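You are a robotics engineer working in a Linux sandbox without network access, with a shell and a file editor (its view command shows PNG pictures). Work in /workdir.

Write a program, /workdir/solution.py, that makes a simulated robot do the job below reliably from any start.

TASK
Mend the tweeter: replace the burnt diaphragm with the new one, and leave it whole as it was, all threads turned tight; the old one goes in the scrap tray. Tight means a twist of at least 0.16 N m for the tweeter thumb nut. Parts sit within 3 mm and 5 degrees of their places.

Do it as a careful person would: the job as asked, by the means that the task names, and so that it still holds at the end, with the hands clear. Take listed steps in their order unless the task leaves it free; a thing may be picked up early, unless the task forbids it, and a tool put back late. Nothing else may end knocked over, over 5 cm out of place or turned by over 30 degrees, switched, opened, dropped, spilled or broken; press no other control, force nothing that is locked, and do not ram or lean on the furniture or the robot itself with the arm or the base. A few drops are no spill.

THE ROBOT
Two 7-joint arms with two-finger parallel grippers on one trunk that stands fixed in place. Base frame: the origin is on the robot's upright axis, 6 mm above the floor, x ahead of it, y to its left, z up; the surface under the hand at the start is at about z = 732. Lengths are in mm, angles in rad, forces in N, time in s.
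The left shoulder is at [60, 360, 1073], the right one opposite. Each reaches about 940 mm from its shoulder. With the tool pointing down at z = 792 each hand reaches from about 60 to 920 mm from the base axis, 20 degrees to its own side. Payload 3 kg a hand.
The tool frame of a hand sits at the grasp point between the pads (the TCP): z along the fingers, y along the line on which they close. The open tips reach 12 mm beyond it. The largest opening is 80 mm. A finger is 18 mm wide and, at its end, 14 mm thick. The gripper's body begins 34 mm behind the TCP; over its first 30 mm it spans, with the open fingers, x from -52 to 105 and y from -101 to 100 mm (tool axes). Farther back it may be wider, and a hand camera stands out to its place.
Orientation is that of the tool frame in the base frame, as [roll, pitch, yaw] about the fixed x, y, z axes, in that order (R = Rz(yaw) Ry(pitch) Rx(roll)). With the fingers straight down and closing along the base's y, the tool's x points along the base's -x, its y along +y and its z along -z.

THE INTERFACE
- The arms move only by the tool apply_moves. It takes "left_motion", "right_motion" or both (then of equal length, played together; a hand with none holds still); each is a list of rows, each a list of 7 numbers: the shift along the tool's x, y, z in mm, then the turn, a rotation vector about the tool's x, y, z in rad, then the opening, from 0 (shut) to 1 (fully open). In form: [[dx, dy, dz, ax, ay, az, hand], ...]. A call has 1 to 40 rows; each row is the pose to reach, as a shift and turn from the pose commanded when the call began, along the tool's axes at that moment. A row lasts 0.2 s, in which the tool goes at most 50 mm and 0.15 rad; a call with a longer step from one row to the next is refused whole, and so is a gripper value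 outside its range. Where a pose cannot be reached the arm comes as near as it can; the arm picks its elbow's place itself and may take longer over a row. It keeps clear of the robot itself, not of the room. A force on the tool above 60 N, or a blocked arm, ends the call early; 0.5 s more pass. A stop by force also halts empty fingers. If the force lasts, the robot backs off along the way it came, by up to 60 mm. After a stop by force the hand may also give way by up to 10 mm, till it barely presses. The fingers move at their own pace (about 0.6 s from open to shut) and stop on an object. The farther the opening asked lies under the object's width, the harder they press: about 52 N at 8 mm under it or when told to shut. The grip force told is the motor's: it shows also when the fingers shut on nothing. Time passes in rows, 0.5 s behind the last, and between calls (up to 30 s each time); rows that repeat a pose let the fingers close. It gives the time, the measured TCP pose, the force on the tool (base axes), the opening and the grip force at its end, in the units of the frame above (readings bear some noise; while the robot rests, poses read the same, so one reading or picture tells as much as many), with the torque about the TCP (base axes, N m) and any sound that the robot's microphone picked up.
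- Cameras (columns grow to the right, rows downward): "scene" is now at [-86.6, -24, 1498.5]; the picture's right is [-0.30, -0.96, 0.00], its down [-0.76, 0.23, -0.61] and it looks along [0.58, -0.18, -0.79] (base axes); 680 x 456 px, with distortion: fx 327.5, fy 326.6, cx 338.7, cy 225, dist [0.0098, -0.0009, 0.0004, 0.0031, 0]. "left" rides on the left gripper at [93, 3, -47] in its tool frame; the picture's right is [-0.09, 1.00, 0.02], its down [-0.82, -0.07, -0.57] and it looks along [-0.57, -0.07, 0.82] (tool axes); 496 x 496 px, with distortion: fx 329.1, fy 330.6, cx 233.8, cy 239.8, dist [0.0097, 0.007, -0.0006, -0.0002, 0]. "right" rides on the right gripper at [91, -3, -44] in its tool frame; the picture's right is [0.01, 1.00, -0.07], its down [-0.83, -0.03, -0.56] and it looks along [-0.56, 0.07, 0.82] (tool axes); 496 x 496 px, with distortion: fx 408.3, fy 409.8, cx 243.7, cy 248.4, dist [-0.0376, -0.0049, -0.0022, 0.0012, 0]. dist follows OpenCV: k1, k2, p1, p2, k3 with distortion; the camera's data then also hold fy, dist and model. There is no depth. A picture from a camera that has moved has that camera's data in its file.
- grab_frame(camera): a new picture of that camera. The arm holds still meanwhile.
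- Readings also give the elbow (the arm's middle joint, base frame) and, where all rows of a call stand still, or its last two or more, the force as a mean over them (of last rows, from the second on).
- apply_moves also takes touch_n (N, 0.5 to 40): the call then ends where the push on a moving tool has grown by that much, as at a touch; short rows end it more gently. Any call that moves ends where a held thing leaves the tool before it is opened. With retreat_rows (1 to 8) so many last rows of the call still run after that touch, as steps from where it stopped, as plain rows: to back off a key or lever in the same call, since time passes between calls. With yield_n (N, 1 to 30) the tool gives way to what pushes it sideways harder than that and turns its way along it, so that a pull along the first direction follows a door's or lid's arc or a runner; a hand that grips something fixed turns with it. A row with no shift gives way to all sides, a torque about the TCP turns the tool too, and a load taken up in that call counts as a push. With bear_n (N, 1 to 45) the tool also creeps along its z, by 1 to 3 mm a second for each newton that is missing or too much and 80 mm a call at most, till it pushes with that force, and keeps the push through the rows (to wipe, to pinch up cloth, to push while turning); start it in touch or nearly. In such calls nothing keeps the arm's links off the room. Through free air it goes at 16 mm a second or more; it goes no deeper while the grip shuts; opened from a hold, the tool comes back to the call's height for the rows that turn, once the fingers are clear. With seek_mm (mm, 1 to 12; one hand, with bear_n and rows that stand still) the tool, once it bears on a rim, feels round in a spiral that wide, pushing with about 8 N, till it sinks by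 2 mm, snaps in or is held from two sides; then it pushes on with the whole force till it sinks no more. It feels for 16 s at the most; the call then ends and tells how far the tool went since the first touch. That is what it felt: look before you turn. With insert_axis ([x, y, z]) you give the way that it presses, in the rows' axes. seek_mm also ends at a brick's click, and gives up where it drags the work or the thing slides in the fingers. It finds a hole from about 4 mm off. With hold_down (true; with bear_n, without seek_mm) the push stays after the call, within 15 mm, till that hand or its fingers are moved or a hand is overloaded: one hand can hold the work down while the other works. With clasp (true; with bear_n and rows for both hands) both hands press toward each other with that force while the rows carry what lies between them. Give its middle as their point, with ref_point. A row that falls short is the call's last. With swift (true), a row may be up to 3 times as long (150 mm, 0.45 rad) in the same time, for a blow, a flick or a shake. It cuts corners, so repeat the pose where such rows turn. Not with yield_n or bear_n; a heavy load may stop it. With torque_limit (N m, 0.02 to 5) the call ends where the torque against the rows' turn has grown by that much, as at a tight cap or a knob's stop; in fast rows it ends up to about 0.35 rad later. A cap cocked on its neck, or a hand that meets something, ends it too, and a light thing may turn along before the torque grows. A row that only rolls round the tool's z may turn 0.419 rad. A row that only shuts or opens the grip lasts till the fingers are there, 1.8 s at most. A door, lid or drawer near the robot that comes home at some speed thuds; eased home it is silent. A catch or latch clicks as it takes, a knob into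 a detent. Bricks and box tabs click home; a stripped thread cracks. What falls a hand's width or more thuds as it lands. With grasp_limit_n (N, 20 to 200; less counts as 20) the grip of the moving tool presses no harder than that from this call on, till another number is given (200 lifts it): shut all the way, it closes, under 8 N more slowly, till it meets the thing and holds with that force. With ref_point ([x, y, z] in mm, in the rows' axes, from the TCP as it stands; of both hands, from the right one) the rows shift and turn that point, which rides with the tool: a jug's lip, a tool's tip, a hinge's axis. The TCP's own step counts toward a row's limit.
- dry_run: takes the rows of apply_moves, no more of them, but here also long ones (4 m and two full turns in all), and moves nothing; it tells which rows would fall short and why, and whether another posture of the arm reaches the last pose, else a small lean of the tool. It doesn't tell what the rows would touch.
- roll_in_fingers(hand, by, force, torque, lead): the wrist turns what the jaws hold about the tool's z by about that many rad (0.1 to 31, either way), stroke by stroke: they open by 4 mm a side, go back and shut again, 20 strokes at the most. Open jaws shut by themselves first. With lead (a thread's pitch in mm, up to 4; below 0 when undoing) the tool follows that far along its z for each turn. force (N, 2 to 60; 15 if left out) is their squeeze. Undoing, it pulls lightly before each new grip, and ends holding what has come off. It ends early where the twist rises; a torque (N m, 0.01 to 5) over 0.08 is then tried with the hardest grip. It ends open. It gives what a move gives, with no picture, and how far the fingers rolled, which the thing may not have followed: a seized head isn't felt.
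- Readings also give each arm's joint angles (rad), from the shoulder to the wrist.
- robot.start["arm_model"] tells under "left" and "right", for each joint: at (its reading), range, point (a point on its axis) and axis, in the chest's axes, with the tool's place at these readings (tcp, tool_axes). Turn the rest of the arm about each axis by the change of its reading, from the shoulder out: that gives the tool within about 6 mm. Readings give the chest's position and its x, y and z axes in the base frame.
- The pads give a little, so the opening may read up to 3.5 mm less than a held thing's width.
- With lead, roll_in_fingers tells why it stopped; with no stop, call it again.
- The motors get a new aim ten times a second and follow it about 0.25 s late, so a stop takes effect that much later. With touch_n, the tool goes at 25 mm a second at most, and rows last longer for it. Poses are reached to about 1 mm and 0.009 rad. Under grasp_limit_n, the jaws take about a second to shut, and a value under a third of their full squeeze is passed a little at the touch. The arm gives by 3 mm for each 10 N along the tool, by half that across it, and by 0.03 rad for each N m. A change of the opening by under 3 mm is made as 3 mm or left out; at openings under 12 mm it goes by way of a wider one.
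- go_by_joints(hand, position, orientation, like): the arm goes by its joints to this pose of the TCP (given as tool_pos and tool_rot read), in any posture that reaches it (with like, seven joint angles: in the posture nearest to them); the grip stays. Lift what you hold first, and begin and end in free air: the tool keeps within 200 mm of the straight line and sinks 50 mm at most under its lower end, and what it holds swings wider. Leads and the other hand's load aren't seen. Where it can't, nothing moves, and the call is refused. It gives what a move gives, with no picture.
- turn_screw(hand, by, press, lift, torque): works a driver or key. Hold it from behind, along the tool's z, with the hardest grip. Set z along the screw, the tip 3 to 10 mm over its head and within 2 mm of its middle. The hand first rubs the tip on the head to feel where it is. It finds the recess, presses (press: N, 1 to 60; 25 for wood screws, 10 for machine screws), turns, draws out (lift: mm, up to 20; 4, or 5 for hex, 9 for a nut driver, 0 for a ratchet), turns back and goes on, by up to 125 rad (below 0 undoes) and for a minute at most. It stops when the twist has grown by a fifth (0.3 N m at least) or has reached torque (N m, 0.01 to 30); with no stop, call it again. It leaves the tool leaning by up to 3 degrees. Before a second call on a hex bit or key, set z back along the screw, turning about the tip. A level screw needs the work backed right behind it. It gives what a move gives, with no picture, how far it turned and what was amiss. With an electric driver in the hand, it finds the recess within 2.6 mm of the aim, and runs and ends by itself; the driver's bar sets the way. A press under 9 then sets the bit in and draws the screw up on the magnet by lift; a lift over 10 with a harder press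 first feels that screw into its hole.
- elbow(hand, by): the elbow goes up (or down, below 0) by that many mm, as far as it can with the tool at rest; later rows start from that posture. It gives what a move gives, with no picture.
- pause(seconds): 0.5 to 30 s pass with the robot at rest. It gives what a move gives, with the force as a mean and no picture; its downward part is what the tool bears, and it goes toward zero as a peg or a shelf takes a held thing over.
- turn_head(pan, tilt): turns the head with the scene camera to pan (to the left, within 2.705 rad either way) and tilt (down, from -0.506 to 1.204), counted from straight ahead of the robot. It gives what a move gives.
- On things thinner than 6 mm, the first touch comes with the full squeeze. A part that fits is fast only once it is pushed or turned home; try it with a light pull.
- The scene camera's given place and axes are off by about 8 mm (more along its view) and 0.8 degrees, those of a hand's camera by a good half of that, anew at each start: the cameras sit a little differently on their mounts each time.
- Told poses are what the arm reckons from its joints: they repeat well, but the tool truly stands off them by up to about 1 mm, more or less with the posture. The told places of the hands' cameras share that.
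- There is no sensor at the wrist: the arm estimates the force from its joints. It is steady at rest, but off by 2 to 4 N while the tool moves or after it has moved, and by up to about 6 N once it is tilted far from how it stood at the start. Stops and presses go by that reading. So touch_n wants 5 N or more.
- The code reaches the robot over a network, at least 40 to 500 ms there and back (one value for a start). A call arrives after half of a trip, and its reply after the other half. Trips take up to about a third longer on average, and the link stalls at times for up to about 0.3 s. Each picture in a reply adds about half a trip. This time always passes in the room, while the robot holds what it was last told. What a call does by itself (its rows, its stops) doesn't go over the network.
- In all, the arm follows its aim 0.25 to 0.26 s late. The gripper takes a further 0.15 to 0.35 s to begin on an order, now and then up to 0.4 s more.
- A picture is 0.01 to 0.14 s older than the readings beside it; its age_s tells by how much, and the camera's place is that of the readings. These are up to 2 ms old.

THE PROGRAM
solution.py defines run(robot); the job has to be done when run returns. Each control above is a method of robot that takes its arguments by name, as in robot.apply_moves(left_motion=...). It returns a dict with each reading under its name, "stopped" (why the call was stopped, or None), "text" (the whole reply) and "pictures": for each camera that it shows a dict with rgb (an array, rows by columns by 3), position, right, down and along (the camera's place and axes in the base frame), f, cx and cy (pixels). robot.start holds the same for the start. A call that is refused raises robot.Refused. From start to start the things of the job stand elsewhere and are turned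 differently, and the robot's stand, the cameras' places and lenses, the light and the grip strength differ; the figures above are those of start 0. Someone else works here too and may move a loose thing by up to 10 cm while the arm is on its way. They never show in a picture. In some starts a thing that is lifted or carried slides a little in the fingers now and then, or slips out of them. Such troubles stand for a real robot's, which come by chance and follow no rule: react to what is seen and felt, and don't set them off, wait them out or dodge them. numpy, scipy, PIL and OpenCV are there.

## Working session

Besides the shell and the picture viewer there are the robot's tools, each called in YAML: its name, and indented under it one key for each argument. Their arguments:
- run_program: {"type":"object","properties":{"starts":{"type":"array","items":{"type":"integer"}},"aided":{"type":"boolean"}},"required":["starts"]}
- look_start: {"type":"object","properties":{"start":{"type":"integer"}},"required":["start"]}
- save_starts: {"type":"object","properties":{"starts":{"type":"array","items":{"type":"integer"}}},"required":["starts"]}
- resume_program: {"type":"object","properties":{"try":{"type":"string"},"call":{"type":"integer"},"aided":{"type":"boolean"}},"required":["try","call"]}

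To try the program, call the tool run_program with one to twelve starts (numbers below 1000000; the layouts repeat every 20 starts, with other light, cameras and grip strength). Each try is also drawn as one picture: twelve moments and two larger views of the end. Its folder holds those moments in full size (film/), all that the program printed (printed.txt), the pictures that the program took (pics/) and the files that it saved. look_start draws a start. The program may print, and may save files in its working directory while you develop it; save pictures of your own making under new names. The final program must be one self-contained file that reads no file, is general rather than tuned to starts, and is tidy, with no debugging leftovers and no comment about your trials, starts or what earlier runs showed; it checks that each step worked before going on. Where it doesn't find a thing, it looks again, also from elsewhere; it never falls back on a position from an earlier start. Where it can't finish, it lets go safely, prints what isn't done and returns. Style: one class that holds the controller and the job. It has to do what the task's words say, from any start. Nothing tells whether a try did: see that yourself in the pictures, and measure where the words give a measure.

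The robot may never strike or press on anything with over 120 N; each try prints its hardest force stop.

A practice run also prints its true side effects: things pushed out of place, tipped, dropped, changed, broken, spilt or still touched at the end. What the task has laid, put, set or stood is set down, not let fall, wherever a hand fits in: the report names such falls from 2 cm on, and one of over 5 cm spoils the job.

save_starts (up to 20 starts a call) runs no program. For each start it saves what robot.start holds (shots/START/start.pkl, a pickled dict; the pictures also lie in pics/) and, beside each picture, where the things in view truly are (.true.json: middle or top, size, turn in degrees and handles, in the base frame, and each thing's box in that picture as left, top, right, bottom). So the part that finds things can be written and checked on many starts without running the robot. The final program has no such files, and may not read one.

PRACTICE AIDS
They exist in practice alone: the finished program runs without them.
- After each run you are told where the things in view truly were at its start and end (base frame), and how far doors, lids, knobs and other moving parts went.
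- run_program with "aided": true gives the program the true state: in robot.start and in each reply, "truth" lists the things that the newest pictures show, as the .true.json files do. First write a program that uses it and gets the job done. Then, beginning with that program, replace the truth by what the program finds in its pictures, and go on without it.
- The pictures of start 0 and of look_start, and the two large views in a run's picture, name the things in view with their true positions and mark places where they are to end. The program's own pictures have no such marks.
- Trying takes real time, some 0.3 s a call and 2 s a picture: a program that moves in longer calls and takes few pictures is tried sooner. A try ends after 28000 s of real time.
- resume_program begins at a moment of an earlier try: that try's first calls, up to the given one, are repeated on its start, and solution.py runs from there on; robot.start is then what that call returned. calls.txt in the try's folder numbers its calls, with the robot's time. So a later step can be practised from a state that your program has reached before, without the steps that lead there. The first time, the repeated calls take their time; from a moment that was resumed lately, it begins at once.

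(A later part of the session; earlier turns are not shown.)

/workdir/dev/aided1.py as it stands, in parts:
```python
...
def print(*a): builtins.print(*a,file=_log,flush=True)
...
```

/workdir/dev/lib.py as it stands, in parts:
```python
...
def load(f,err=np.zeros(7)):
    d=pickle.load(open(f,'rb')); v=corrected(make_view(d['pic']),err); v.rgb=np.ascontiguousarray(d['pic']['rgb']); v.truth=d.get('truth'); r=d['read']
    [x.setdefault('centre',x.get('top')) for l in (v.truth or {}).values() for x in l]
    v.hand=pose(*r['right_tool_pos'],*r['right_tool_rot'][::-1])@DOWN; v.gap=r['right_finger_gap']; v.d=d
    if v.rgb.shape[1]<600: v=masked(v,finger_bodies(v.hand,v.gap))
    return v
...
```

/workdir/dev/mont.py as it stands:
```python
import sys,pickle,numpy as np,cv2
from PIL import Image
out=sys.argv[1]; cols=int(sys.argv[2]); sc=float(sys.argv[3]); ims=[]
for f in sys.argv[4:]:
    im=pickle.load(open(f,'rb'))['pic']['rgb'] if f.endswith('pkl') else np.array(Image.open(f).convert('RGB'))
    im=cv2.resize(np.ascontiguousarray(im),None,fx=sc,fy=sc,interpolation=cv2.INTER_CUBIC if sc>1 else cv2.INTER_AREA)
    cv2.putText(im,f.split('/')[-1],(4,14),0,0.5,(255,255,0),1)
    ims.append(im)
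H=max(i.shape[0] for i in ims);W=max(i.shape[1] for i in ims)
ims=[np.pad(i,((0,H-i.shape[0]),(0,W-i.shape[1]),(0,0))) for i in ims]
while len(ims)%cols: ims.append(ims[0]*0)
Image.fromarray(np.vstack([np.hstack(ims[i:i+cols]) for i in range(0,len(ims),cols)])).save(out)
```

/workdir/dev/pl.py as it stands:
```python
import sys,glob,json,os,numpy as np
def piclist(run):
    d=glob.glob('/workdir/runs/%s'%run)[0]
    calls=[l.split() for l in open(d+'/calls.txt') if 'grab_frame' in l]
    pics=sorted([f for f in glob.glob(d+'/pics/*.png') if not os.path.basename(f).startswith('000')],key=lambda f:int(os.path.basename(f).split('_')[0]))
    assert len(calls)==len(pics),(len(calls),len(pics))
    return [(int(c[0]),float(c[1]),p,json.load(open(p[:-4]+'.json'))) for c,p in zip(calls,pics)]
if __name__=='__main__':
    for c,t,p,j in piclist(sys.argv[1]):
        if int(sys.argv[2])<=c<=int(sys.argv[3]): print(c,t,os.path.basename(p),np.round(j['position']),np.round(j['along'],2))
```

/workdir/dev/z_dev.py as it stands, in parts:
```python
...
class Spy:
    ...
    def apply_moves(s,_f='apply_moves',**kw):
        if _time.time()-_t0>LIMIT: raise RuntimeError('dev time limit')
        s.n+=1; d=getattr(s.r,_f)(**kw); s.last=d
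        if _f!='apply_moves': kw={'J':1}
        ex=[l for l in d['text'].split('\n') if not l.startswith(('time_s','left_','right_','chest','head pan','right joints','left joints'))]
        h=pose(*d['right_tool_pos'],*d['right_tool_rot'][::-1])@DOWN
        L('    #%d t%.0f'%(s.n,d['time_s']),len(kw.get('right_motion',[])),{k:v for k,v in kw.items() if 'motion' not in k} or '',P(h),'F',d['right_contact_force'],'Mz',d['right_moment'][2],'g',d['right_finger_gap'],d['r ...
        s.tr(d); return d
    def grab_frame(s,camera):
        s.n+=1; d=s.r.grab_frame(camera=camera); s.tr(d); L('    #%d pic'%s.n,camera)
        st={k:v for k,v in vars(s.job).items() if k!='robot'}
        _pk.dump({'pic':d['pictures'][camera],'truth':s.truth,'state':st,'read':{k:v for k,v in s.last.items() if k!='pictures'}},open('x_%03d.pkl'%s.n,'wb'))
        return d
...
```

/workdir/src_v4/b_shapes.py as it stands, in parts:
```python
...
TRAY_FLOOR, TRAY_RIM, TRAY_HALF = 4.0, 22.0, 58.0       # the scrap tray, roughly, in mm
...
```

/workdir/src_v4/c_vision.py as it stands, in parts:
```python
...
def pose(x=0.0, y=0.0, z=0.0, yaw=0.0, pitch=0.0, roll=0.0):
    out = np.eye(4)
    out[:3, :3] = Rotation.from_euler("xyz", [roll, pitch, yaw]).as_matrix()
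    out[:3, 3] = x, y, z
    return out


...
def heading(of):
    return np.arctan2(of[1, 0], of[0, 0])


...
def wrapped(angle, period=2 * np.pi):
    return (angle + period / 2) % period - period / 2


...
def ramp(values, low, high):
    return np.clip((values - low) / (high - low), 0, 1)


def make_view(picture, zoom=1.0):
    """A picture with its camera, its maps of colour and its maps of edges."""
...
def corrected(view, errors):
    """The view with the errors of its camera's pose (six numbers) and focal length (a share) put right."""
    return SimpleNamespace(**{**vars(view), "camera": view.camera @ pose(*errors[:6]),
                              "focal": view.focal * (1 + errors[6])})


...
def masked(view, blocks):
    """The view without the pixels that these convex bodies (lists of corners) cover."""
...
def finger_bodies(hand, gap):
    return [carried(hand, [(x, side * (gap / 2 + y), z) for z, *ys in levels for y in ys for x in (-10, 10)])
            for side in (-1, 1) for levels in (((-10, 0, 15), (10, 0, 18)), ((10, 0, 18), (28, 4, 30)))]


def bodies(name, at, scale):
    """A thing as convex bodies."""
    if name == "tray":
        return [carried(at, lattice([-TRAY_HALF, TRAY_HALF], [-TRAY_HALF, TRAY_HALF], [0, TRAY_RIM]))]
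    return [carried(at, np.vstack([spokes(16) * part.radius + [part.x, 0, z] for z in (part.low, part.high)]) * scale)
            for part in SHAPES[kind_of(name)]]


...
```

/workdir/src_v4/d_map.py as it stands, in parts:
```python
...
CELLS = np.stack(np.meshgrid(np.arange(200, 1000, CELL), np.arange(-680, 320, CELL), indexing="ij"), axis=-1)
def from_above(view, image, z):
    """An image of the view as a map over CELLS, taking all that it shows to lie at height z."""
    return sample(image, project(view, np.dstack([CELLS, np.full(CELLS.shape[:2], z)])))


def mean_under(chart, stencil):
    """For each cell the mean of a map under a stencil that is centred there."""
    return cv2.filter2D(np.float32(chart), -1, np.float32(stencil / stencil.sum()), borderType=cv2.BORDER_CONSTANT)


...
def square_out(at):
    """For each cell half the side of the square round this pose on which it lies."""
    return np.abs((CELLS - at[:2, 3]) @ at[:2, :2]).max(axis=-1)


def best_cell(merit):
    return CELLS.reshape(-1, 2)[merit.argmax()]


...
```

View /workdir/pics/a.png

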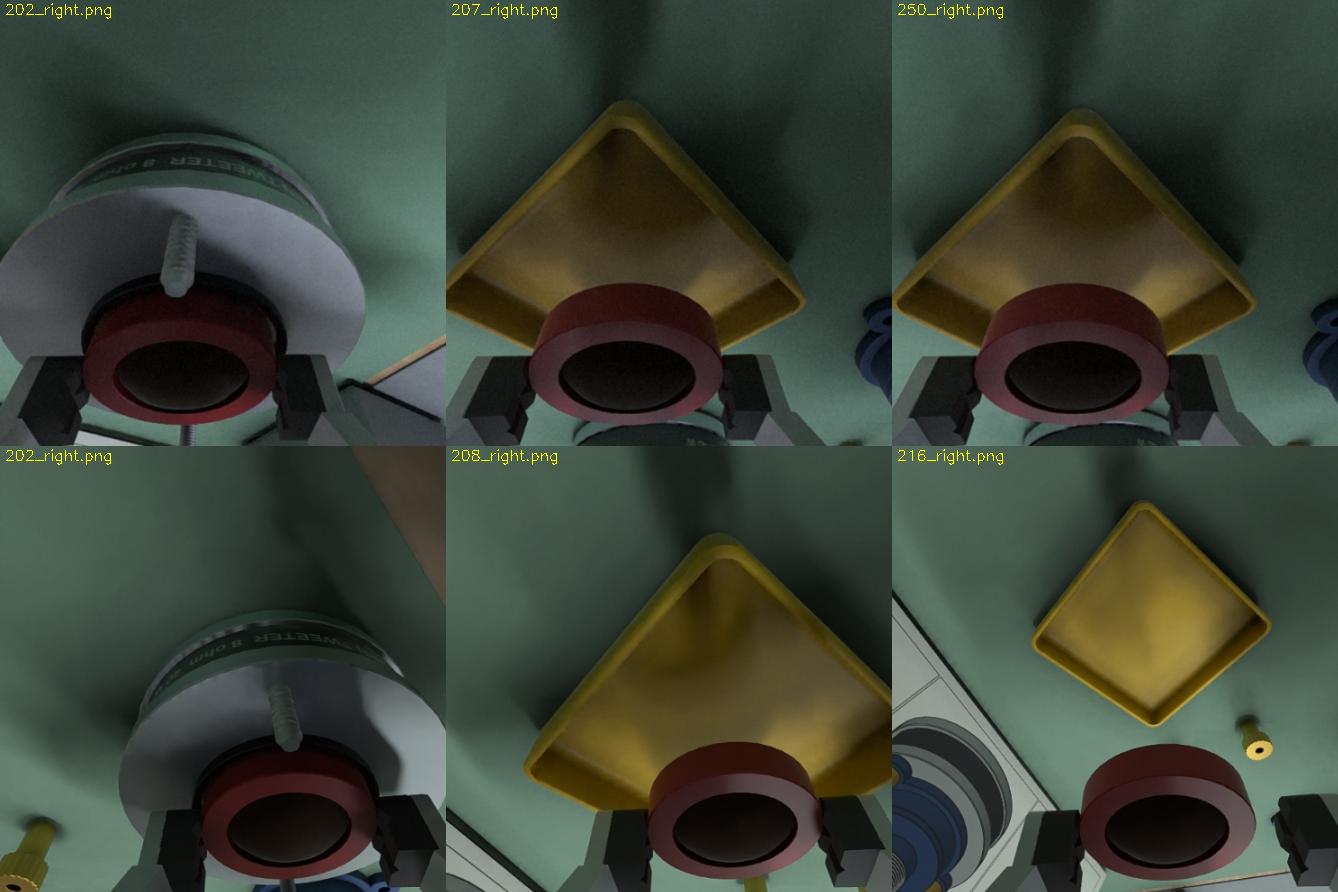

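```bash
cd /workdir/dev && B=../runs/033_start167/pics; python mont.py ../pics/a.png 2 1.1 $B/216_right.png $B/221_right.png $B/224_right.png $B/227_right.png; cat z_dev.py; cat x_res.py | head -30; cat res.py
```

```text
# ======== development harness
import pickle as _pk, time as _time, traceback as _tb, functools as _ft
np.set_printoptions(precision=2, suppress=True, linewidth=250)
LIMIT=4200; _log=open('log.txt','w'); _t0=_time.time()
def L(*a): print(*a,file=_log,flush=True)
def P(m): return 'None' if m is None else '(%.1f %.1f %.1f y%.1f t%.1f)'%(*m[:3,3],np.degrees(heading(m)),np.degrees(tilt(m)))
_SH={'horn tweeter magnet':'mag','throat cover':'cov','tweeter thumb nut':'nut','new diaphragm':'new','burnt diaphragm':'old','scrap tray':'tray'}
class Spy:
    def __init__(s,r): s.r=r; s.start=r.start; s.Refused=r.Refused; s.n=0; s.truth={}; s.shown={}; s.last=r.start; s.job=None; s.tr(r.start)
    def tr(s,d):
        t=d.get('truth')
        if t is None: return
        if isinstance(t,dict): t=t['things']
        T={}
        for x in t: T.setdefault(x['name'],[]).append(x)
        s.truth.update(T); out=[]
        for k,l in T.items():
            if k in _SH:
                txt=_SH[k]+' '.join('[%d %d %d y%d t%d]'%(*(x.get('centre') or x['top'])[:2],x['foot_top_z'][0],x['yaw'],x.get('tilt',0)) for x in l)
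                if s.shown.get(k)!=txt: s.shown[k]=txt; out.append(txt)
        if out: L('        TRUE',*out)
    def go_by_joints(s,**kw): return s.apply_moves(_f='go_by_joints',**kw)
    def apply_moves(s,_f='apply_moves',**kw):
        if _time.time()-_t0>LIMIT: raise RuntimeError('dev time limit')
        s.n+=1; d=getattr(s.r,_f)(**kw); s.last=d
        if _f!='apply_moves': kw={'J':1}
        ex=[l for l in d['text'].split('\n') if not l.startswith(('time_s','left_','right_','chest','head pan','right joints','left joints'))]
        h=pose(*d['right_tool_pos'],*d['right_tool_rot'][::-1])@DOWN
        L('    #%d t%.0f'%(s.n,d['time_s']),len(kw.get('right_motion',[])),{k:v for k,v in kw.items() if 'motion' not in k} or '',P(h),'F',d['right_contact_force'],'Mz',d['right_moment'][2],'g',d['right_finger_gap'],d['right_gripper_force'],'ey%d j%.1f/%.1f'%(d['right_elbow'][1],d['right_joint angles'][0],d['right_joint angles'][6]),(d['stopped'] or '')[:130].replace('(right hand): the force on the tool changed by as much as was asked; the commanded pose now lies on the row','TOUCH'),ex or '')
        s.tr(d); return d
    def grab_frame(s,camera):
        s.n+=1; d=s.r.grab_frame(camera=camera); s.tr(d); L('    #%d pic'%s.n,camera)
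        st={k:v for k,v in vars(s.job).items() if k!='robot'}
        _pk.dump({'pic':d['pictures'][camera],'truth':s.truth,'state':st,'read':{k:v for k,v in s.last.items() if k!='pictures'}},open('x_%03d.pkl'%s.n,'wb'))
        return d
    def __getattr__(s,k):
        def f(**kw): s.n+=1; L('    #%d'%s.n,k,kw); return getattr(s.r,k)(**kw)
        return f
def _show(r):
    if isinstance(r,np.ndarray): return P(r) if r.shape==(4,4) else str(r)
    if isinstance(r,SimpleNamespace): return 'view' if hasattr(r,'logs') else _show(vars(r))
    if isinstance(r,dict): return '{'+' '.join(f'{k[:6]}:{_show(v)}' for k,v in r.items() if not(k=='magnet' and isinstance(v,np.ndarray)))+'}'
    if isinstance(r,(tuple,list)): return '['+' '.join(map(_show,r))+']'
    if isinstance(r,(float,np.floating)): return '%.3f'%r
    return 'fn' if callable(r) else str(r)
def _wrap(name,before=False,after=None):
    f=getattr(TweeterRepair,name,None)
    if f is None: return
    def g(self,*a,**k):
        if before: L('==',name,_show(a),'real %.0f'%(_time.time()-_t0))
        r=f(self,*a,**k)
        if not before: L('  >',name,_show([x for x in a if isinstance(x,(str,int,float,np.integer))]),'->',_show(r),after(self,*a) if after else '')
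        return r
    setattr(TweeterRepair,name,g)
for _n in 'survey take_off scrap put_on screw_on finish take unscrew hunt set_down park reach'.split(): _wrap(_n,True)
for _n in 'see_loose feel_down twist_firmly sits_well'.split(): _wrap(_n)
_wrap('inspect',after=lambda s,n,p:(p,P(s.loose.get(n))))
_st=TweeterRepair.see_tweeter
def _see(self,*a,**k):
    r=_st(self,*a,**k)
    L('  > tw',*([P(r.pose)]+['%s(%.1f %.1f %.1f)%.2f'%(n[:3],*r.parts[n][:3,3]-self.seat(n)[:3,3],r.shares[n]) if n!='magnet' else '%.2f'%r.shares[n] for n in r.parts if r.shares[n]>0] if r else ['NONE'])); return r
TweeterRepair.see_tweeter=_see
_wrap('calibrate',after=lambda s,*a:(P(s.magnet),'%.4f %.1f'%(s.scale,s.bench),str(s.lens*[1,1,1,1e3,1e3,1e3,100])))
_wrap('watch_nut',after=lambda s,n:'RISE %.2f'%s.rise_of(n))
_wrap('see_held',after=lambda s,*a:_show(s.held)); _wrap('lift',after=lambda s,*a:_show(s.held))
_si=Setback.__init__
_sb=[]
def _sinit(self,*a):
    _sb.append(a)
    if len(_sb)>14 or sum("nowhere" in x[0] for x in _sb)>1: raise RuntimeError('dev: too many setbacks')
    L('!! SETBACK',*a); Exception.__init__(self,*a)
Setback.__init__=_sinit
def run(robot):
    spy=Spy(robot); job=spy.job=TweeterRepair(spy)
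    try: job.run()
    except Exception: L(_tb.format_exc()); print(_tb.format_exc()[-200:])
    L('END real %.0f cpu %.0f'%(_time.time()-_t0,_time.process_time()))

import base64 as _b,zlib as _z
_ST=_pk.loads(_z.decompress(_b.b64decode(b'eJzt3X1sE3Ucx/GNrdsY4MKTMxIJImoXYTgXhBj0CstsQnXCGIRgyHZrb7uO9trdXZlDwJk9sXCEsP0QISIOzQjBCGgMmRFuPD+IKKBBMzALgxCesoWnMCDO68M5B7Rs2Ketn/cfdPzuer/v69Jd+t/KYtdU/BLlainRSvE2O8OZuUKi1+W4VyWNnWcEgUhPcw6rvTQ112jjmVSrwyKaaZ6nS4kUJxhpC82TOiJpXOcoryax1M44VwYUTCE1y6tJNtEaYqToqSQrK2tGp5LrH0OUSPIzEtw7tVCkSjlPirUwnEDYGGlwLs8YbZwg8g6jqFyMjZPiOZN71zpiiKokGdH5xH3taEN8JWETuu/HDn54t5qMKecXD1xxI/OAfPxQfvOejmG6rc0fvnF34pCmH0oO3ryTZKdmzv0472ZFCbVj6/uvXy5i5ZSrH7TcrjDKRHm7pHFqGcJq2EEZCalHX3C0Hm73DK7JZzgj6zlUc210w/Wcap37UIyVFgk7nB3pnJpNVmc+bLhb5Zo6P+2/d2nJI+5SzfSZ+6IQQgghhBBCCCGEEEIIIYQQQgghhBBCCCGEEEIIIYQQQgihkBT9b94PhWCswBftpe5HQj1lAPIGf+hGeL1BfbWeyntbqF2PL1Dy8L8pIZB7KXLlapErDxY91MxHBTnkkEMOOeSQQ95n4ZBDDjnkkEMOed+XBwUOeVgFOeSQQw455JBDDjnkkEMOefgFOeQRA4cccsgh77/yoMAhD6sghxxyyCGHHHLIIYcccsghD78ghzxi4JBDDjnkkEMOed+XBwUOeVgFOeSQQw455JBDDjnkkEMetnDIIYcccsj7irwXm/YD+RPuGhS5/+l+2DTQ5p5N4Sdrr/b0P/KJxgjEYH1IHtwt/bxbb+cI/o7Bl0cFfcewkUcF+w8khA086EWu3Dc91MMFNMghhxzy/hvkkEMOeT8Ocsghh7z/BjnkkEPef4M84uCQQw55BMh90EM9WaCDHHLIIe+/QR55cq/0UM8VhAICJyLJl+KsdCHHiIQdzo40RFUSNrmaZBOtIdoQa4itIuxzNRlle/88dan2r71U3rABMz5qaKPUC3w94o8JrdvKdZ51WT3Pc7hs7smKzdOr05rU/3ffvp3KSRv71hnTcp3vMdsp16CxrM3K+BxTOyhpMVe4j9K8V38hu75rzGG3lv4+s6Fc51mX1fPUsVbcfre4ovg1P40pMAxHJI1YamcEIiXNNlvtFiaLtjKCnTYypI6kZJOlRCvF2m2Cb8+IQy+V1Sbup7a11G65vb7Lc4DXn/he8XjWZfU8df5d1M0jL6/2023X2GleFJwTs5N8Dau+yfdFuy7u7/Ncww6xWUxjTGbazvJ0odXnzQ2LeTVG2yKGf6I52zZ9Wneu+DD14HXVnxYUv5JgbNzuZZ5ezpkoMEYbZxrDOXw/KLxdfIWRLVpZntnkbQiebVy+c3yR7G2Izs/Ts+ldybqeDOuQ4gSW5hn1M6thB2UkjDq6ULut/ipFqpSZ2XnuRfV97sVc9+LGc7XPz9Nf8ZxZ4F58O3mBeCKzzb3ocChPzQKzKDKmvvFroXjDfcLccJ/QIWksNucD2/XoFnm61OcvQtuezOHtV9qoaPritIMXd3T/YOsqdZ51Sj2v2/Eye5O3UWqujW64nlOt68nI0hCOKfmfT8Pvku5s+GT/Et2D11d/+mz91Elnf1rkn3kHFph5QXzsQ+bOmSmr0uq/kmPuxdyd19F179asuXU+fXeVzrMuq+epx0etymcMf+d5nXXTscFDJ8/p2awOKdZiE0Tl06B8gTILgvK0WUCUryiMxUSylFeaM/k0TNqz7l77F5fkXVueapyV0irXl58+fmLZQurnY0ot5boXt67cPiellZr1aqr5vnLeWnHtphFDp8kFrsbrVp9vn8XXsdTJmHHzE5+ZT3VennjxRmcb5Tr8zcqe3e+YQtpO9LrZN9KdSXFFNjMnOiFaPXVK/LFoWUeznjo37uzEZzfu1lO/uV5L9FTHwc1tG76doJePNI/99ULedD3V7r6sXr5/IW9azeR3GOXLjUNgiZ66l+6+tkYsMSu3Sy/vTHzT/uXpRCleKHYwzGJGOadxnbP1jtR/ABT2X7o=')))
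_at=TweeterRepair.attempt; _cnt=[0]
def _att(self,*a):
    _cnt[0]+=1
    if _cnt[0]>3: return _at(self,*a)
TweeterRepair.attempt=_att
def _clh(self):
    vars(self).update(_ST); h=self.held; self.held=None; self.note(self.robot.start); self.held=h; self.opening=0 if h else self.gap; self.robot.n=250
TweeterRepair.clear_left_hand=_clh
# res.py RUN CALL NSTEPS [extra]: dev/x_res.py restores the state of the last picture up to CALL and skips NSTEPS steps
import sys,glob,pickle,base64,zlib
r,c,k=sys.argv[1],int(sys.argv[2]),int(sys.argv[3])
fs=sorted(glob.glob('/workdir/runs/%s/x_*.pkl'%r)); f=[f for f in fs if int(f.split('x_')[-1][:-4])>c][0] if len(sys.argv)<6 else '/workdir/runs/%s/x_%03d.pkl'%(r,int(sys.argv[5]))
st=pickle.load(open(f,'rb'))['state']; print(f,list(st['fitted']),list(st['loose']),st['held'] and st['held'].name)
open('/workdir/dev/x_res.py','w').write('''
import base64 as _b,zlib as _z
_ST=_pk.loads(_z.decompress(_b.b64decode(%r)))
_at=TweeterRepair.attempt; _cnt=[0]
def _att(self,*a):
    _cnt[0]+=1
    if _cnt[0]>%d: return _at(self,*a)
TweeterRepair.attempt=_att
def _clh(self):
    vars(self).update(_ST); h=self.held; self.held=None; self.note(self.robot.start); self.held=h; self.opening=0 if h else self.gap; self.robot.n=%d
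TweeterRepair.clear_left_hand=_clh
'''%(base64.b64encode(zlib.compress(pickle.dumps(st))),k,c)+(open(sys.argv[4]).read() if len(sys.argv)>4 and sys.argv[4]!='-' else ''))
```

View /workdir/pics/a.png

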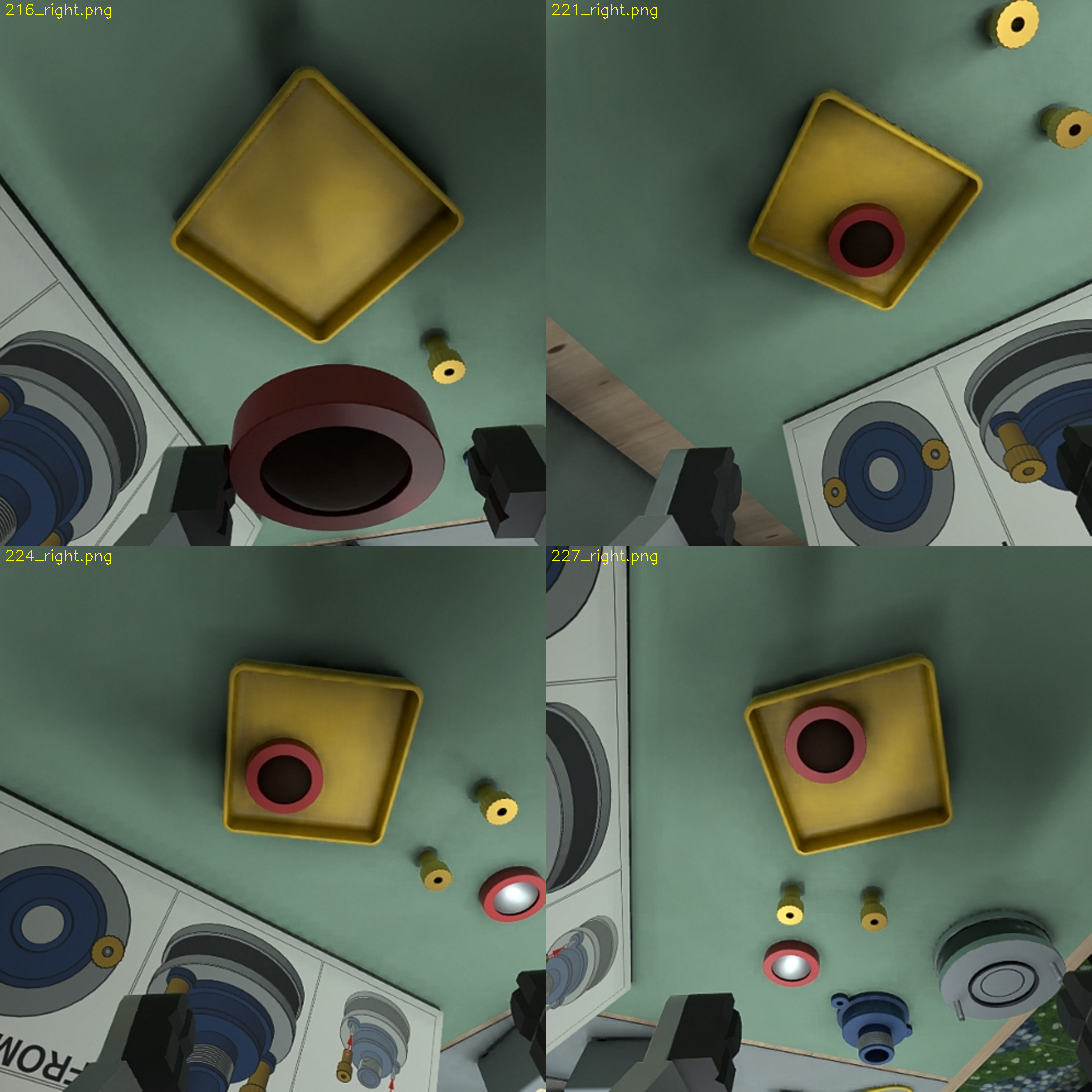

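```bash
cd /workdir && cp -r src src_v5 && cp solution.py dev/final_033.py && cat > solution.py <<'E'
import numpy as np
def run(robot):
    def show(tag,d):
        print(tag,d['time_s'],d['right_tool_pos'],d['right_contact_force'],d['right_finger_gap'],d['right_gripper_force'],d['stopped'],[l for l in d['text'].split('\n') if 'sound' in l or 'heard' in l])
    def pic():
        t=robot.grab_frame(camera='right')['truth']
        t=t['things'] if isinstance(t,dict) else t
        print('    ',[(x.get('centre'),x['foot_top_z'],x.get('tilt')) for x in t if x['name']=='burnt diaphragm'])
    show('start',robot.start); g=(robot.start['right_finger_gap']+9)/80
    show('open',robot.apply_moves(right_motion=[[0,0,0,0,0,0,g]]*2)); 
    show('up',robot.apply_moves(right_motion=[[0,0,-12,0,0,0,g]])); pic()
    show('wait',robot.pause(seconds=5)); pic()
    show('wait',robot.pause(seconds=15)); pic()
    for more in (3,6,9,12,15):
        show('wider',robot.apply_moves(right_motion=[[0,0,0,0,0,0,min(g+more/80,1)]]*2)); pic()
E
```

```text
(no output)
```

resume_program:
  try: "033_start167"
  call: 180
  aided: true

```text
start 167: the program ran to its end; ended at 467 s after 17 calls; force stops 0; side effects: none; picture: runs/034_start167/film.png
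truly, at the start (base frame, mm): horn tweeter magnet middle [523.0, -145.0, 771.0], turned -123.0 degrees; throat cover middle [523.0, -145.0, 800.0], turned -123.0 degrees; new diaphragm middle [687.0, -74.0, 752.0], turned 129.0 degrees; tweeter thumb nut middle [546.0, -109.0, 798.0], turned -123.0 degrees; tweeter thumb nut middle [500.0, -180.0, 798.0], turned 51.0 degrees; burnt diaphragm middle [523.0, -145.0, 786.0], turned -123.0 degrees; scrap top [708.0, -278.0, 748.0], turned -145.0 degrees; scrap tray middle [708.0, -278.0, 755.0], turned -145.0 degrees; yellow patch lead middle [525.0, 134.0, 748.0]; yellow plug middle [618.0, 160.0, 751.0], turned -78.0 degrees; yellow plug middle [589.0, 185.0, 752.0], turned -39.0 degrees; green plug middle [617.0, 244.0, 751.0], turned -89.0 degrees; green patch lead middle [529.0, 269.0, 748.0]; level meter middle [777.0, 151.0, 771.0], turned -68.0 degrees; green plug middle [624.0, 270.0, 751.0], turned -102.0 degrees
truly, at the end (base frame, mm): horn tweeter magnet middle [522.0, -145.0, 771.0], turned -125.0 degrees; throat cover middle [585.0, -24.0, 766.0], turned 164.0 degrees; new diaphragm middle [687.0, -74.0, 752.0], turned 129.0 degrees; tweeter thumb nut middle [649.0, -168.0, 758.0], turned -5.0 degrees; tweeter thumb nut middle [711.0, -152.0, 758.0], turned 169.0 degrees; burnt diaphragm middle [713.0, -279.0, 756.0], turned -99.0 degrees; scrap top [708.0, -278.0, 748.0], turned -145.0 degrees; scrap tray middle [708.0, -278.0, 755.0], turned -145.0 degrees; leaflet middle [947.0, -198.0, 886.0], turned -83.0 degrees; orange plug middle [580.0, 370.0, 752.0], turned -66.0 degrees; green patch lead middle [529.0, 269.0, 748.0]; blue plug middle [576.0, 525.0, 752.0], turned -57.0 degrees; green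 plug middle [624.0, 270.0, 751.0], turned -102.0 degrees; green plug middle [617.0, 244.0, 751.0], turned -89.0 degrees; red patch lead middle [515.0, 606.0, 748.0]; level meter middle [777.0, 151.0, 771.0], turned -68.0 degrees
start 431.6 [708.9, -279.4, 765.3] [-0.8, 0.3, 0.2] 49.6 24.4 stopped in row 19 (right hand): the force on the tool changed by as much as was asked; the commanded pose now lies on the row's line, as far along as the tool got []
open 433.2 [708.5, -279.4, 765.5] [-0.6, 0.6, -0.4] 58.4 0.1 None []
up 434.3 [707.8, -279.6, 776.8] [-0.7, 0.2, -0.9] 58.4 0.1 None []
     [([712.0, -279.0, 768.0], [760.0, 776.0], 1)]
wait 440.7 [708.1, -279.5, 777.0] [-1.0, 0.2, -0.5] 58.4 0.1 None []
     [([712.0, -279.0, 767.0], [760.0, 775.0], 0)]
wait 457.2 [708.1, -279.5, 777.1] [-0.8, 0.1, -0.3] 58.4 0.0 None []
     [([713.0, -279.0, 756.0], [748.0, 763.0], 0)]
wider 458.9 [708.1, -279.5, 777.1] [-0.7, 0.4, -0.4] 61.6 0.1 None []
     [([713.0, -279.0, 756.0], [748.0, 763.0], 0)]
wider 461.2 [708.1, -279.5, 777.1] [-0.7, 0.2, -0.4] 64.4 0.1 None []
     [([713.0, -279.0, 756.0], [748.0, 763.0], 0)]
wider 463.0 [708.1, -279.5, 777.1] [-0.7, 0.2, -0.4] 67.6 0.1 None []
     [([713.0, -279.0, 756.0], [748.0, 763.0], 0)]
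wider 464.8 [708.1, -279.5, 777.1] [-0.7, 0.2, -0.5] 70.4 0.1 None []
     [([713.0, -279.0, 756.0], [748.0, 763.0], 0)]
wider 466.6 [708.1, -279.5, 777.1] [-0.8, 0.2, -0.4] 73.6 0.1 None []
     [([713.0, -279.0, 756.0], [748.0, 763.0], 0)]
```

```bash
cd /workdir && cat > dev/cling_base.py <<'E'
import numpy as np
def run(robot):
    def show(tag,d):
        print(tag,d['time_s'],d['right_tool_pos'],d['right_contact_force'],d['right_finger_gap'],d['right_gripper_force'],(d['stopped'] or '')[:20])
    def pic():
        t=robot.grab_frame(camera='right')['truth']
        t=t['things'] if isinstance(t,dict) else t
        print('    ',[(x.get('centre'),x['foot_top_z'],x.get('tilt')) for x in t if x['name']=='burnt diaphragm'])
    def mv(tag,*rows): show(tag,robot.apply_moves(right_motion=list(rows)))
    g=(robot.start['right_finger_gap']+9)/80
E
cp dev/cling_base.py solution.py; cat >> solution.py <<'E'
    mv('open',[0,0,0,0,0,0,g],[0,0,0,0,0,0,g])
    mv('down',[0,0,2,0,0,0,g],[0,0,2,0,0,0,g]); pic()
    mv('up',[0,0,-14,0,0,0,g]); pic()
    mv('wide',[0,0,0,0,0,0,g+.15],[0,0,0,0,0,0,g+.15]); pic()
E
```

```text
(no output)
```

resume_program:
  try: "033_start167"
  call: 180
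  aided: true

```text
start 167: the program ran to its end; ended at 439 s after 7 calls; force stops 0; side effects: none; picture: runs/035_start167/film.png
truly, at the start (base frame, mm): horn tweeter magnet middle [523.0, -145.0, 771.0], turned -123.0 degrees; throat cover middle [523.0, -145.0, 800.0], turned -123.0 degrees; new diaphragm middle [687.0, -74.0, 752.0], turned 129.0 degrees; tweeter thumb nut middle [546.0, -109.0, 798.0], turned -123.0 degrees; tweeter thumb nut middle [500.0, -180.0, 798.0], turned 51.0 degrees; burnt diaphragm middle [523.0, -145.0, 786.0], turned -123.0 degrees; scrap top [708.0, -278.0, 748.0], turned -145.0 degrees; scrap tray middle [708.0, -278.0, 755.0], turned -145.0 degrees; yellow patch lead middle [525.0, 134.0, 748.0]; yellow plug middle [618.0, 160.0, 751.0], turned -78.0 degrees; yellow plug middle [589.0, 185.0, 752.0], turned -39.0 degrees; green plug middle [617.0, 244.0, 751.0], turned -89.0 degrees; green patch lead middle [529.0, 269.0, 748.0]; level meter middle [777.0, 151.0, 771.0], turned -68.0 degrees; green plug middle [624.0, 270.0, 751.0], turned -102.0 degrees
truly, at the end (base frame, mm): horn tweeter magnet middle [522.0, -145.0, 771.0], turned -125.0 degrees; throat cover middle [585.0, -24.0, 766.0], turned 164.0 degrees; new diaphragm middle [687.0, -74.0, 752.0], turned 129.0 degrees; tweeter thumb nut middle [649.0, -168.0, 758.0], turned -5.0 degrees; tweeter thumb nut middle [711.0, -152.0, 758.0], turned 169.0 degrees; burnt diaphragm middle [717.0, -282.0, 756.0], turned -101.0 degrees; scrap top [708.0, -278.0, 748.0], turned -145.0 degrees; scrap tray middle [708.0, -278.0, 755.0], turned -145.0 degrees; leaflet middle [947.0, -198.0, 886.0], turned -83.0 degrees; orange plug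 middle [580.0, 370.0, 752.0], turned -66.0 degrees; green patch lead middle [529.0, 269.0, 748.0]; blue plug middle [576.0, 525.0, 752.0], turned -57.0 degrees; green plug middle [624.0, 270.0, 751.0], turned -102.0 degrees; green plug middle [617.0, 244.0, 751.0], turned -89.0 degrees; red patch lead middle [515.0, 606.0, 748.0]; level meter middle [777.0, 151.0, 771.0], turned -68.0 degrees
open 433.2 [708.5, -279.4, 765.5] [-0.6, 0.6, -0.4] 58.4 0.1 
down 434.5 [709.0, -279.4, 765.3] [-1.1, 0.2, 2.7] 58.4 0.0 
     [([713.0, -279.0, 757.0], [748.0, 767.0], 4)]
up 436.3 [708.5, -279.4, 776.8] [-1.2, 1.8, -1.8] 58.4 0.1 
     [([713.0, -279.0, 768.0], [760.0, 776.0], 1)]
wide 438.2 [708.7, -279.3, 776.9] [-1.2, 1.9, -1.8] 70.4 0.1 
     [([717.0, -282.0, 756.0], [748.0, 763.0], 0)]
```

```bash
cd /workdir && cp dev/cling_base.py solution.py; cat >> solution.py <<'E'
    mv('open',[0,0,0,0,0,0,g],[0,0,0,0,0,0,g])
    mv('wide',[0,0,0,0,0,0,g+.15],[0,0,0,0,0,0,g+.15]); pic()
    mv('up',[0,0,-12,0,0,0,g+.15]); pic()
    mv('wide',[0,0,0,0,0,0,1],[0,0,0,0,0,0,1]); pic()
E
```

```text
(no output)
```

resume_program:
  try: "033_start167"
  call: 180
  aided: true

```text
start 167: the program ran to its end; ended at 439 s after 7 calls; force stops 0; side effects: none; picture: runs/036_start167/film.png
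truly, at the start (base frame, mm): horn tweeter magnet middle [523.0, -145.0, 771.0], turned -123.0 degrees; throat cover middle [523.0, -145.0, 800.0], turned -123.0 degrees; new diaphragm middle [687.0, -74.0, 752.0], turned 129.0 degrees; tweeter thumb nut middle [546.0, -109.0, 798.0], turned -123.0 degrees; tweeter thumb nut middle [500.0, -180.0, 798.0], turned 51.0 degrees; burnt diaphragm middle [523.0, -145.0, 786.0], turned -123.0 degrees; scrap top [708.0, -278.0, 748.0], turned -145.0 degrees; scrap tray middle [708.0, -278.0, 755.0], turned -145.0 degrees; yellow patch lead middle [525.0, 134.0, 748.0]; yellow plug middle [618.0, 160.0, 751.0], turned -78.0 degrees; yellow plug middle [589.0, 185.0, 752.0], turned -39.0 degrees; green plug middle [617.0, 244.0, 751.0], turned -89.0 degrees; green patch lead middle [529.0, 269.0, 748.0]; level meter middle [777.0, 151.0, 771.0], turned -68.0 degrees; green plug middle [624.0, 270.0, 751.0], turned -102.0 degrees
truly, at the end (base frame, mm): horn tweeter magnet middle [522.0, -145.0, 771.0], turned -125.0 degrees; throat cover middle [585.0, -24.0, 766.0], turned 164.0 degrees; new diaphragm middle [687.0, -74.0, 752.0], turned 129.0 degrees; tweeter thumb nut middle [649.0, -168.0, 758.0], turned -5.0 degrees; tweeter thumb nut middle [711.0, -152.0, 758.0], turned 169.0 degrees; burnt diaphragm middle [718.0, -279.0, 756.0], turned -100.0 degrees; scrap top [708.0, -278.0, 748.0], turned -145.0 degrees; scrap tray middle [708.0, -278.0, 755.0], turned -145.0 degrees; leaflet middle [947.0, -198.0, 886.0], turned -83.0 degrees; orange plug middle [580.0, 370.0, 752.0], turned -66.0 degrees; green patch lead middle [529.0, 269.0, 748.0]; blue plug middle [576.0, 525.0, 752.0], turned -57.0 degrees; green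 plug middle [624.0, 270.0, 751.0], turned -102.0 degrees; green plug middle [617.0, 244.0, 751.0], turned -89.0 degrees; red patch lead middle [515.0, 606.0, 748.0]; level meter middle [777.0, 151.0, 771.0], turned -68.0 degrees
open 433.2 [708.5, -279.4, 765.5] [-0.6, 0.6, -0.4] 58.4 0.1 
wide 434.7 [708.5, -279.4, 765.4] [-0.7, 0.7, -0.7] 70.4 0.1 
     [([719.0, -279.0, 756.0], [748.0, 763.0], 0)]
up 436.4 [708.1, -279.3, 776.9] [-1.4, 1.1, -2.0] 70.4 0.1 
     [([718.0, -279.0, 756.0], [748.0, 763.0], 0)]
wide 438.6 [708.3, -279.2, 777.1] [-1.4, 1.0, -1.9] 79.6 0.0 
     [([718.0, -279.0, 756.0], [748.0, 763.0], 0)]
```

```bash
cd /workdir/dev && nproc && cat > t31.py <<'E'
exec(open('lib.py').read())
import re,json
from pl import piclist
# collect tray views: close ones (old diaphragm held) and survey ones
out=[]
for d in sorted(glob.glob('/workdir/runs/0[23]*_start*')):
    if not os.path.exists(d+'/log.txt'): continue
    T=open(d+'/log.txt').read()
    if '== scrap' not in T or '== survey' not in T: continue
    seg=T.split('== scrap',1)[1].split('== put_on')[0]
    ns=[int(x) for x in re.findall(r'#(\d+) pic right',seg)]
    sv=[int(x) for x in re.findall(r'#(\d+) pic right',T)][:3]
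    if not ns or not os.path.exists(d+'/x_%03d.pkl'%ns[0]): continue
    st0=pickle.load(open(d+'/x_%03d.pkl'%ns[0],'rb'))['state']
    for n in sv+ns:
        x=pickle.load(open(d+'/x_%03d.pkl'%n,'rb')); st=x['state']; r=x['read']
        if 'scrap tray' not in x['truth']: continue
        t=x['truth']['scrap tray'][0]
        out.append(dict(tag=d.split('/')[-1]+':%d'%n,pic=x['pic'],lens=st0['lens'],bench=st0['bench'],scale=st0['scale'],held=st['held'],hand=st['hand'],gap=st['gap'],true=t['centre'][:2],yaw=t['yaw'],survey=n in sv))
pickle.dump(out,open('trays.pkl','wb')); print(len(out))
E
python t31.py
```

```text
2
640
```

```bash
cd /workdir/dev && cat > t32.py <<'E'
exec(open('lib.py').read())
import json
from pl import piclist
D=pickle.load(open('trays.pkl','rb'))
# add the close views of 164
for c,t,p,j in piclist('033_start164'):
    if c in (174,188,215):
        j['rgb']=np.array(Image.open(p).convert('RGB')); D.append(dict(tag='164:%d'%c,pic=j,lens=np.zeros(7),bench=747,scale=1.18,held='manual',true=[628,-260],yaw=138,survey=False))
def region_old(view): return ndimage.binary_fill_holes(view.paints["tray"] > 0.2)
def region_new(view):
    outlines,_=cv2.findContours(np.uint8(view.paints["tray"] > 0.2),cv2.RETR_EXTERNAL,cv2.CHAIN_APPROX_SIMPLE)
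    out=np.zeros(view.clear.shape,np.uint8)
    for o in outlines:
        h=cv2.convexHull(o)
        if cv2.contourArea(o)>0.3*cv2.contourArea(h): cv2.fillConvexPoly(out,h,1)
    return out>0
def tray(view,bench,region):
    yellow = np.where(region(view), view.clear, -0.5 * view.clear)
    votes = np.minimum(from_above(view, yellow, bench + TRAY_FLOOR), from_above(view, yellow, bench + TRAY_RIM))
    trials = []
    for yaw in np.arange(0, np.pi / 2, 0.07):
        out = square_out(pose(*CELLS[30, 30], 0, yaw))[:61, :61] - TRAY_HALF
        merit = mean_under(votes, ramp(-out, -3, 9)) - 2 * mean_under(votes > 0.5, (out > 8) & (out < 24))
        trials.append((merit.max(), pose(*best_cell(merit), bench, yaw)))
    return max(trials, key=lambda trial: trial[0])
def getview(d):
    v=corrected(make_view(d['pic']),d['lens'])
    if isinstance(d['held'],str):
        cv2.ellipse(v.clear,(200,393),(112,82),0,0,360,0,-1); v.clear[392:,:410]=0
    else:
        v=masked(v,finger_bodies(d['hand'],d['gap']))
        if d['held']: v=masked(v,bodies(d['held'].name,d['hand']@d['held'].pose,1.03*d['scale']))
    return v
if __name__=='__main__':
    R=[]
    for d in D:
        v=getview(d); row=[d['tag'],'held' if d['held'] else 'survey' if d['survey'] else 'free']
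        for reg in (region_old,region_new):
            m,at=tray(v,d['bench'],reg); row+=[m,norm(at[:2,3]-d['true']),np.degrees(wrapped(heading(at)-np.radians(d['yaw']),np.pi/2))]
        R.append(row)
    pickle.dump(R,open('trayres.pkl','wb'))
    for k in ('held','survey','free'):
        A=np.array([r[2:] for r in R if r[1]==k]); print(k,len(A))
        for o in (0,3):
            ok=A[:,o]>.3; print('  found',ok.sum(),'merits',np.percentile(A[:,o],[0,2,5,10,50,90]),'err',np.percentile(A[ok,o+1],[50,90,99,100]),'yaw',np.percentile(abs(A[ok,o+2]),[50,90,100]))
    for r in R:
        if (r[2]>.3 and r[3]>14) or (r[5]>.3 and r[6]>14) or r[1]=='held' and min(r[2],r[5])<.5: print(r[:2],np.array(r[2:]))
E
time python t32.py
```

```text
held 95
  found 85 merits [0.   0.23 0.28 0.3  0.48 0.67] err [3.   5.   7.62 7.62] yaw [0.9  2.05 3.1 ]
  found 94 merits [0.   0.39 0.41 0.42 0.5  0.67] err [3.   5.76 8.94 8.94] yaw [0.9  2.07 4.14]
survey 198
  found 187 merits [0.   0.04 0.29 0.49 0.84 0.96] err [ 1.41  4.   13.16 17.72] yaw [1.02 2.14 6.06]
  found 182 merits [0.   0.04 0.21 0.35 0.85 0.97] err [ 2.    4.   22.85 30.36] yaw [0.99 2.14 7.14]
free 350
  found 148 merits [0.   0.   0.   0.   0.01 0.91] err [1.41 3.16 8.   9.06] yaw [1.09 2.14 9.98]
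  found 149 merits [0.   0.   0.   0.   0.02 0.92] err [  1.41   3.16  15.79 165.08] yaw [ 1.09  2.14 26.98]
['023_start81:257', 'held'] [0.41 1.41 0.18 0.42 1.41 0.18]
['023_start85:213', 'held'] [0.46 3.   0.02 0.47 1.   0.02]
['023_start87:185', 'free'] [  0.39   4.12   5.11   0.46  18.36 -26.98]
['023_start93:196', 'held'] [0.47 1.   1.2  0.47 1.   1.2 ]
['023_start96:227', 'held'] [ 0.29  4.   -0.9   0.5   4.   -0.9 ]
['023_start96:236', 'held'] [ 0.47  4.   -0.9   0.48  4.   -0.9 ]
['023_start96:240', 'held'] [ 0.29  4.   -0.9   0.51  4.   -0.9 ]
['023_start96:249', 'held'] [ 0.47  4.   -0.9   0.48  4.   -0.9 ]
['023_start96:253', 'held'] [ 0.29  4.   -0.9   0.48  4.   -0.9 ]
['023_start96:263', 'held'] [ 0.44  4.   -0.9   0.45  4.   -0.9 ]
['023_start96:267', 'held'] [ 0.3   0.   -0.9   0.49  0.   -0.9 ]
['023_start96:269', 'held'] [ 0.29  4.   -0.9   0.48  4.   -0.9 ]
['023_start96:278', 'held'] [ 0.46  4.   -0.9   0.47  4.   -0.9 ]
['023_start96:282', 'held'] [ 0.3   4.   -0.9   0.49  4.   -0.9 ]
['023_start96:291', 'held'] [ 0.48  4.   -0.9   0.49  4.   -0.9 ]
['023_start96:295', 'held'] [ 0.31  0.   -0.9   0.51  0.   -0.9 ]
['025_start100:172', 'held'] [ 0.49  4.47 -0.91  0.5   4.47 -0.91]
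['025_start101:186', 'held'] [0.42 1.41 0.18 0.43 1.41 0.18]
['025_start104:164', 'held'] [0.4  1.   0.13 0.42 1.   0.13]
['025_start105:191', 'held'] [0.43 5.   0.02 0.44 5.   0.02]
['025_start113:177', 'held'] [0.47 1.   1.2  0.48 1.   1.2 ]
['025_start117:169', 'held'] [0.46 3.16 1.02 0.47 3.16 1.02]
['025_start84:164', 'held'] [0.41 0.   0.13 0.42 0.   0.13]
['025_start99:171', 'held'] [0.5  7.62 2.05 0.5  7.62 2.05]
['025_start99:179', 'free'] [  0.79   9.06  -9.98   0.55 165.08 -13.99]
['027_start102:191', 'held'] [0.41 1.41 2.14 0.41 1.41 2.14]
['027_start106:171', 'held'] [0.41 2.   1.09 0.41 2.   1.09]
['027_start108:174', 'held'] [ 0.44  2.24 -0.78  0.44  3.61 -0.78]
['027_start109:178', 'held'] [0.42 1.41 0.05 0.44 1.41 0.05]
['027_start114:8', 'survey'] [ 0.67 13.93  0.02  0.8  22.85  0.02]
['028_start120:174', 'held'] [0.5  4.47 3.1  0.5  4.47 3.1 ]
['028_start121:188', 'held'] [0.43 1.41 0.18 0.43 1.41 0.18]
['028_start124:166', 'held'] [0.4  1.   0.13 0.41 1.   0.13]
['028_start125:185', 'held'] [0.43 5.   0.02 0.43 5.   0.02]
['028_start133:172', 'held'] [0.48 3.   1.2  0.48 3.   1.2 ]
['028_start134:10', 'survey'] [ 0.5  17.72  0.02  0.64 30.36  4.03]
['028_start137:172', 'held'] [0.39 3.16 1.02 0.39 3.16 1.02]
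['028_start139:172', 'held'] [0.48 7.07 2.05 0.49 7.07 2.05]
['029_start108:171', 'held'] [ 0.48  3.61 -0.78  0.49  2.24  3.24]
['029_start122:194', 'held'] [ 0.42  0.    2.14  0.42  0.   -1.87]
['029_start123:188', 'held'] [0.49 3.16 1.13 0.5  3.16 1.13]
['029_start126:171', 'held'] [0.4  2.   1.09 0.41 2.   1.09]
['029_start128:172', 'held'] [ 0.46  3.61 -0.78  0.46  3.61 -0.78]
['029_start129:180', 'held'] [0.45 1.   0.05 0.46 1.   0.05]
['029_start136:173', 'held'] [ 0.28  0.   -0.9   0.44  4.   -0.9 ]
['029_start136:182', 'held'] [ 0.    8.94 -0.9   0.    8.94 -0.9 ]
['029_start136:186', 'held'] [ 0.3   0.   -0.9   0.45  0.   -0.9 ]
['029_start153:176', 'held'] [0.46 3.   1.2  0.47 3.   1.2 ]
['032_start114:8', 'survey'] [ 0.68 13.04  0.02  0.8  22.85  0.02]
['032_start141:189', 'held'] [0.46 1.41 0.18 0.46 1.41 0.18]
['032_start142:193', 'held'] [0.42 1.41 2.14 0.44 1.41 2.14]
['032_start144:163', 'held'] [0.41 0.   0.13 0.43 0.   0.13]
['032_start145:184', 'held'] [0.39 5.   0.02 0.39 5.   0.02]
['032_start146:230', 'held'] [0.42 2.   1.09 0.43 2.   1.09]
['032_start148:168', 'held'] [ 0.48  2.24 -1.78  0.49  3.61 -1.78]
['164:174', 'held'] [0.26 8.94 4.14 0.5  8.94 4.14]
['164:188', 'held'] [0.23 8.94 0.13 0.49 8.94 0.13]
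['164:215', 'held'] [0.21 8.94 0.13 0.49 8.94 0.13]
real	3m25.783s
user	3m24.670s
sys	0m1.358s
```

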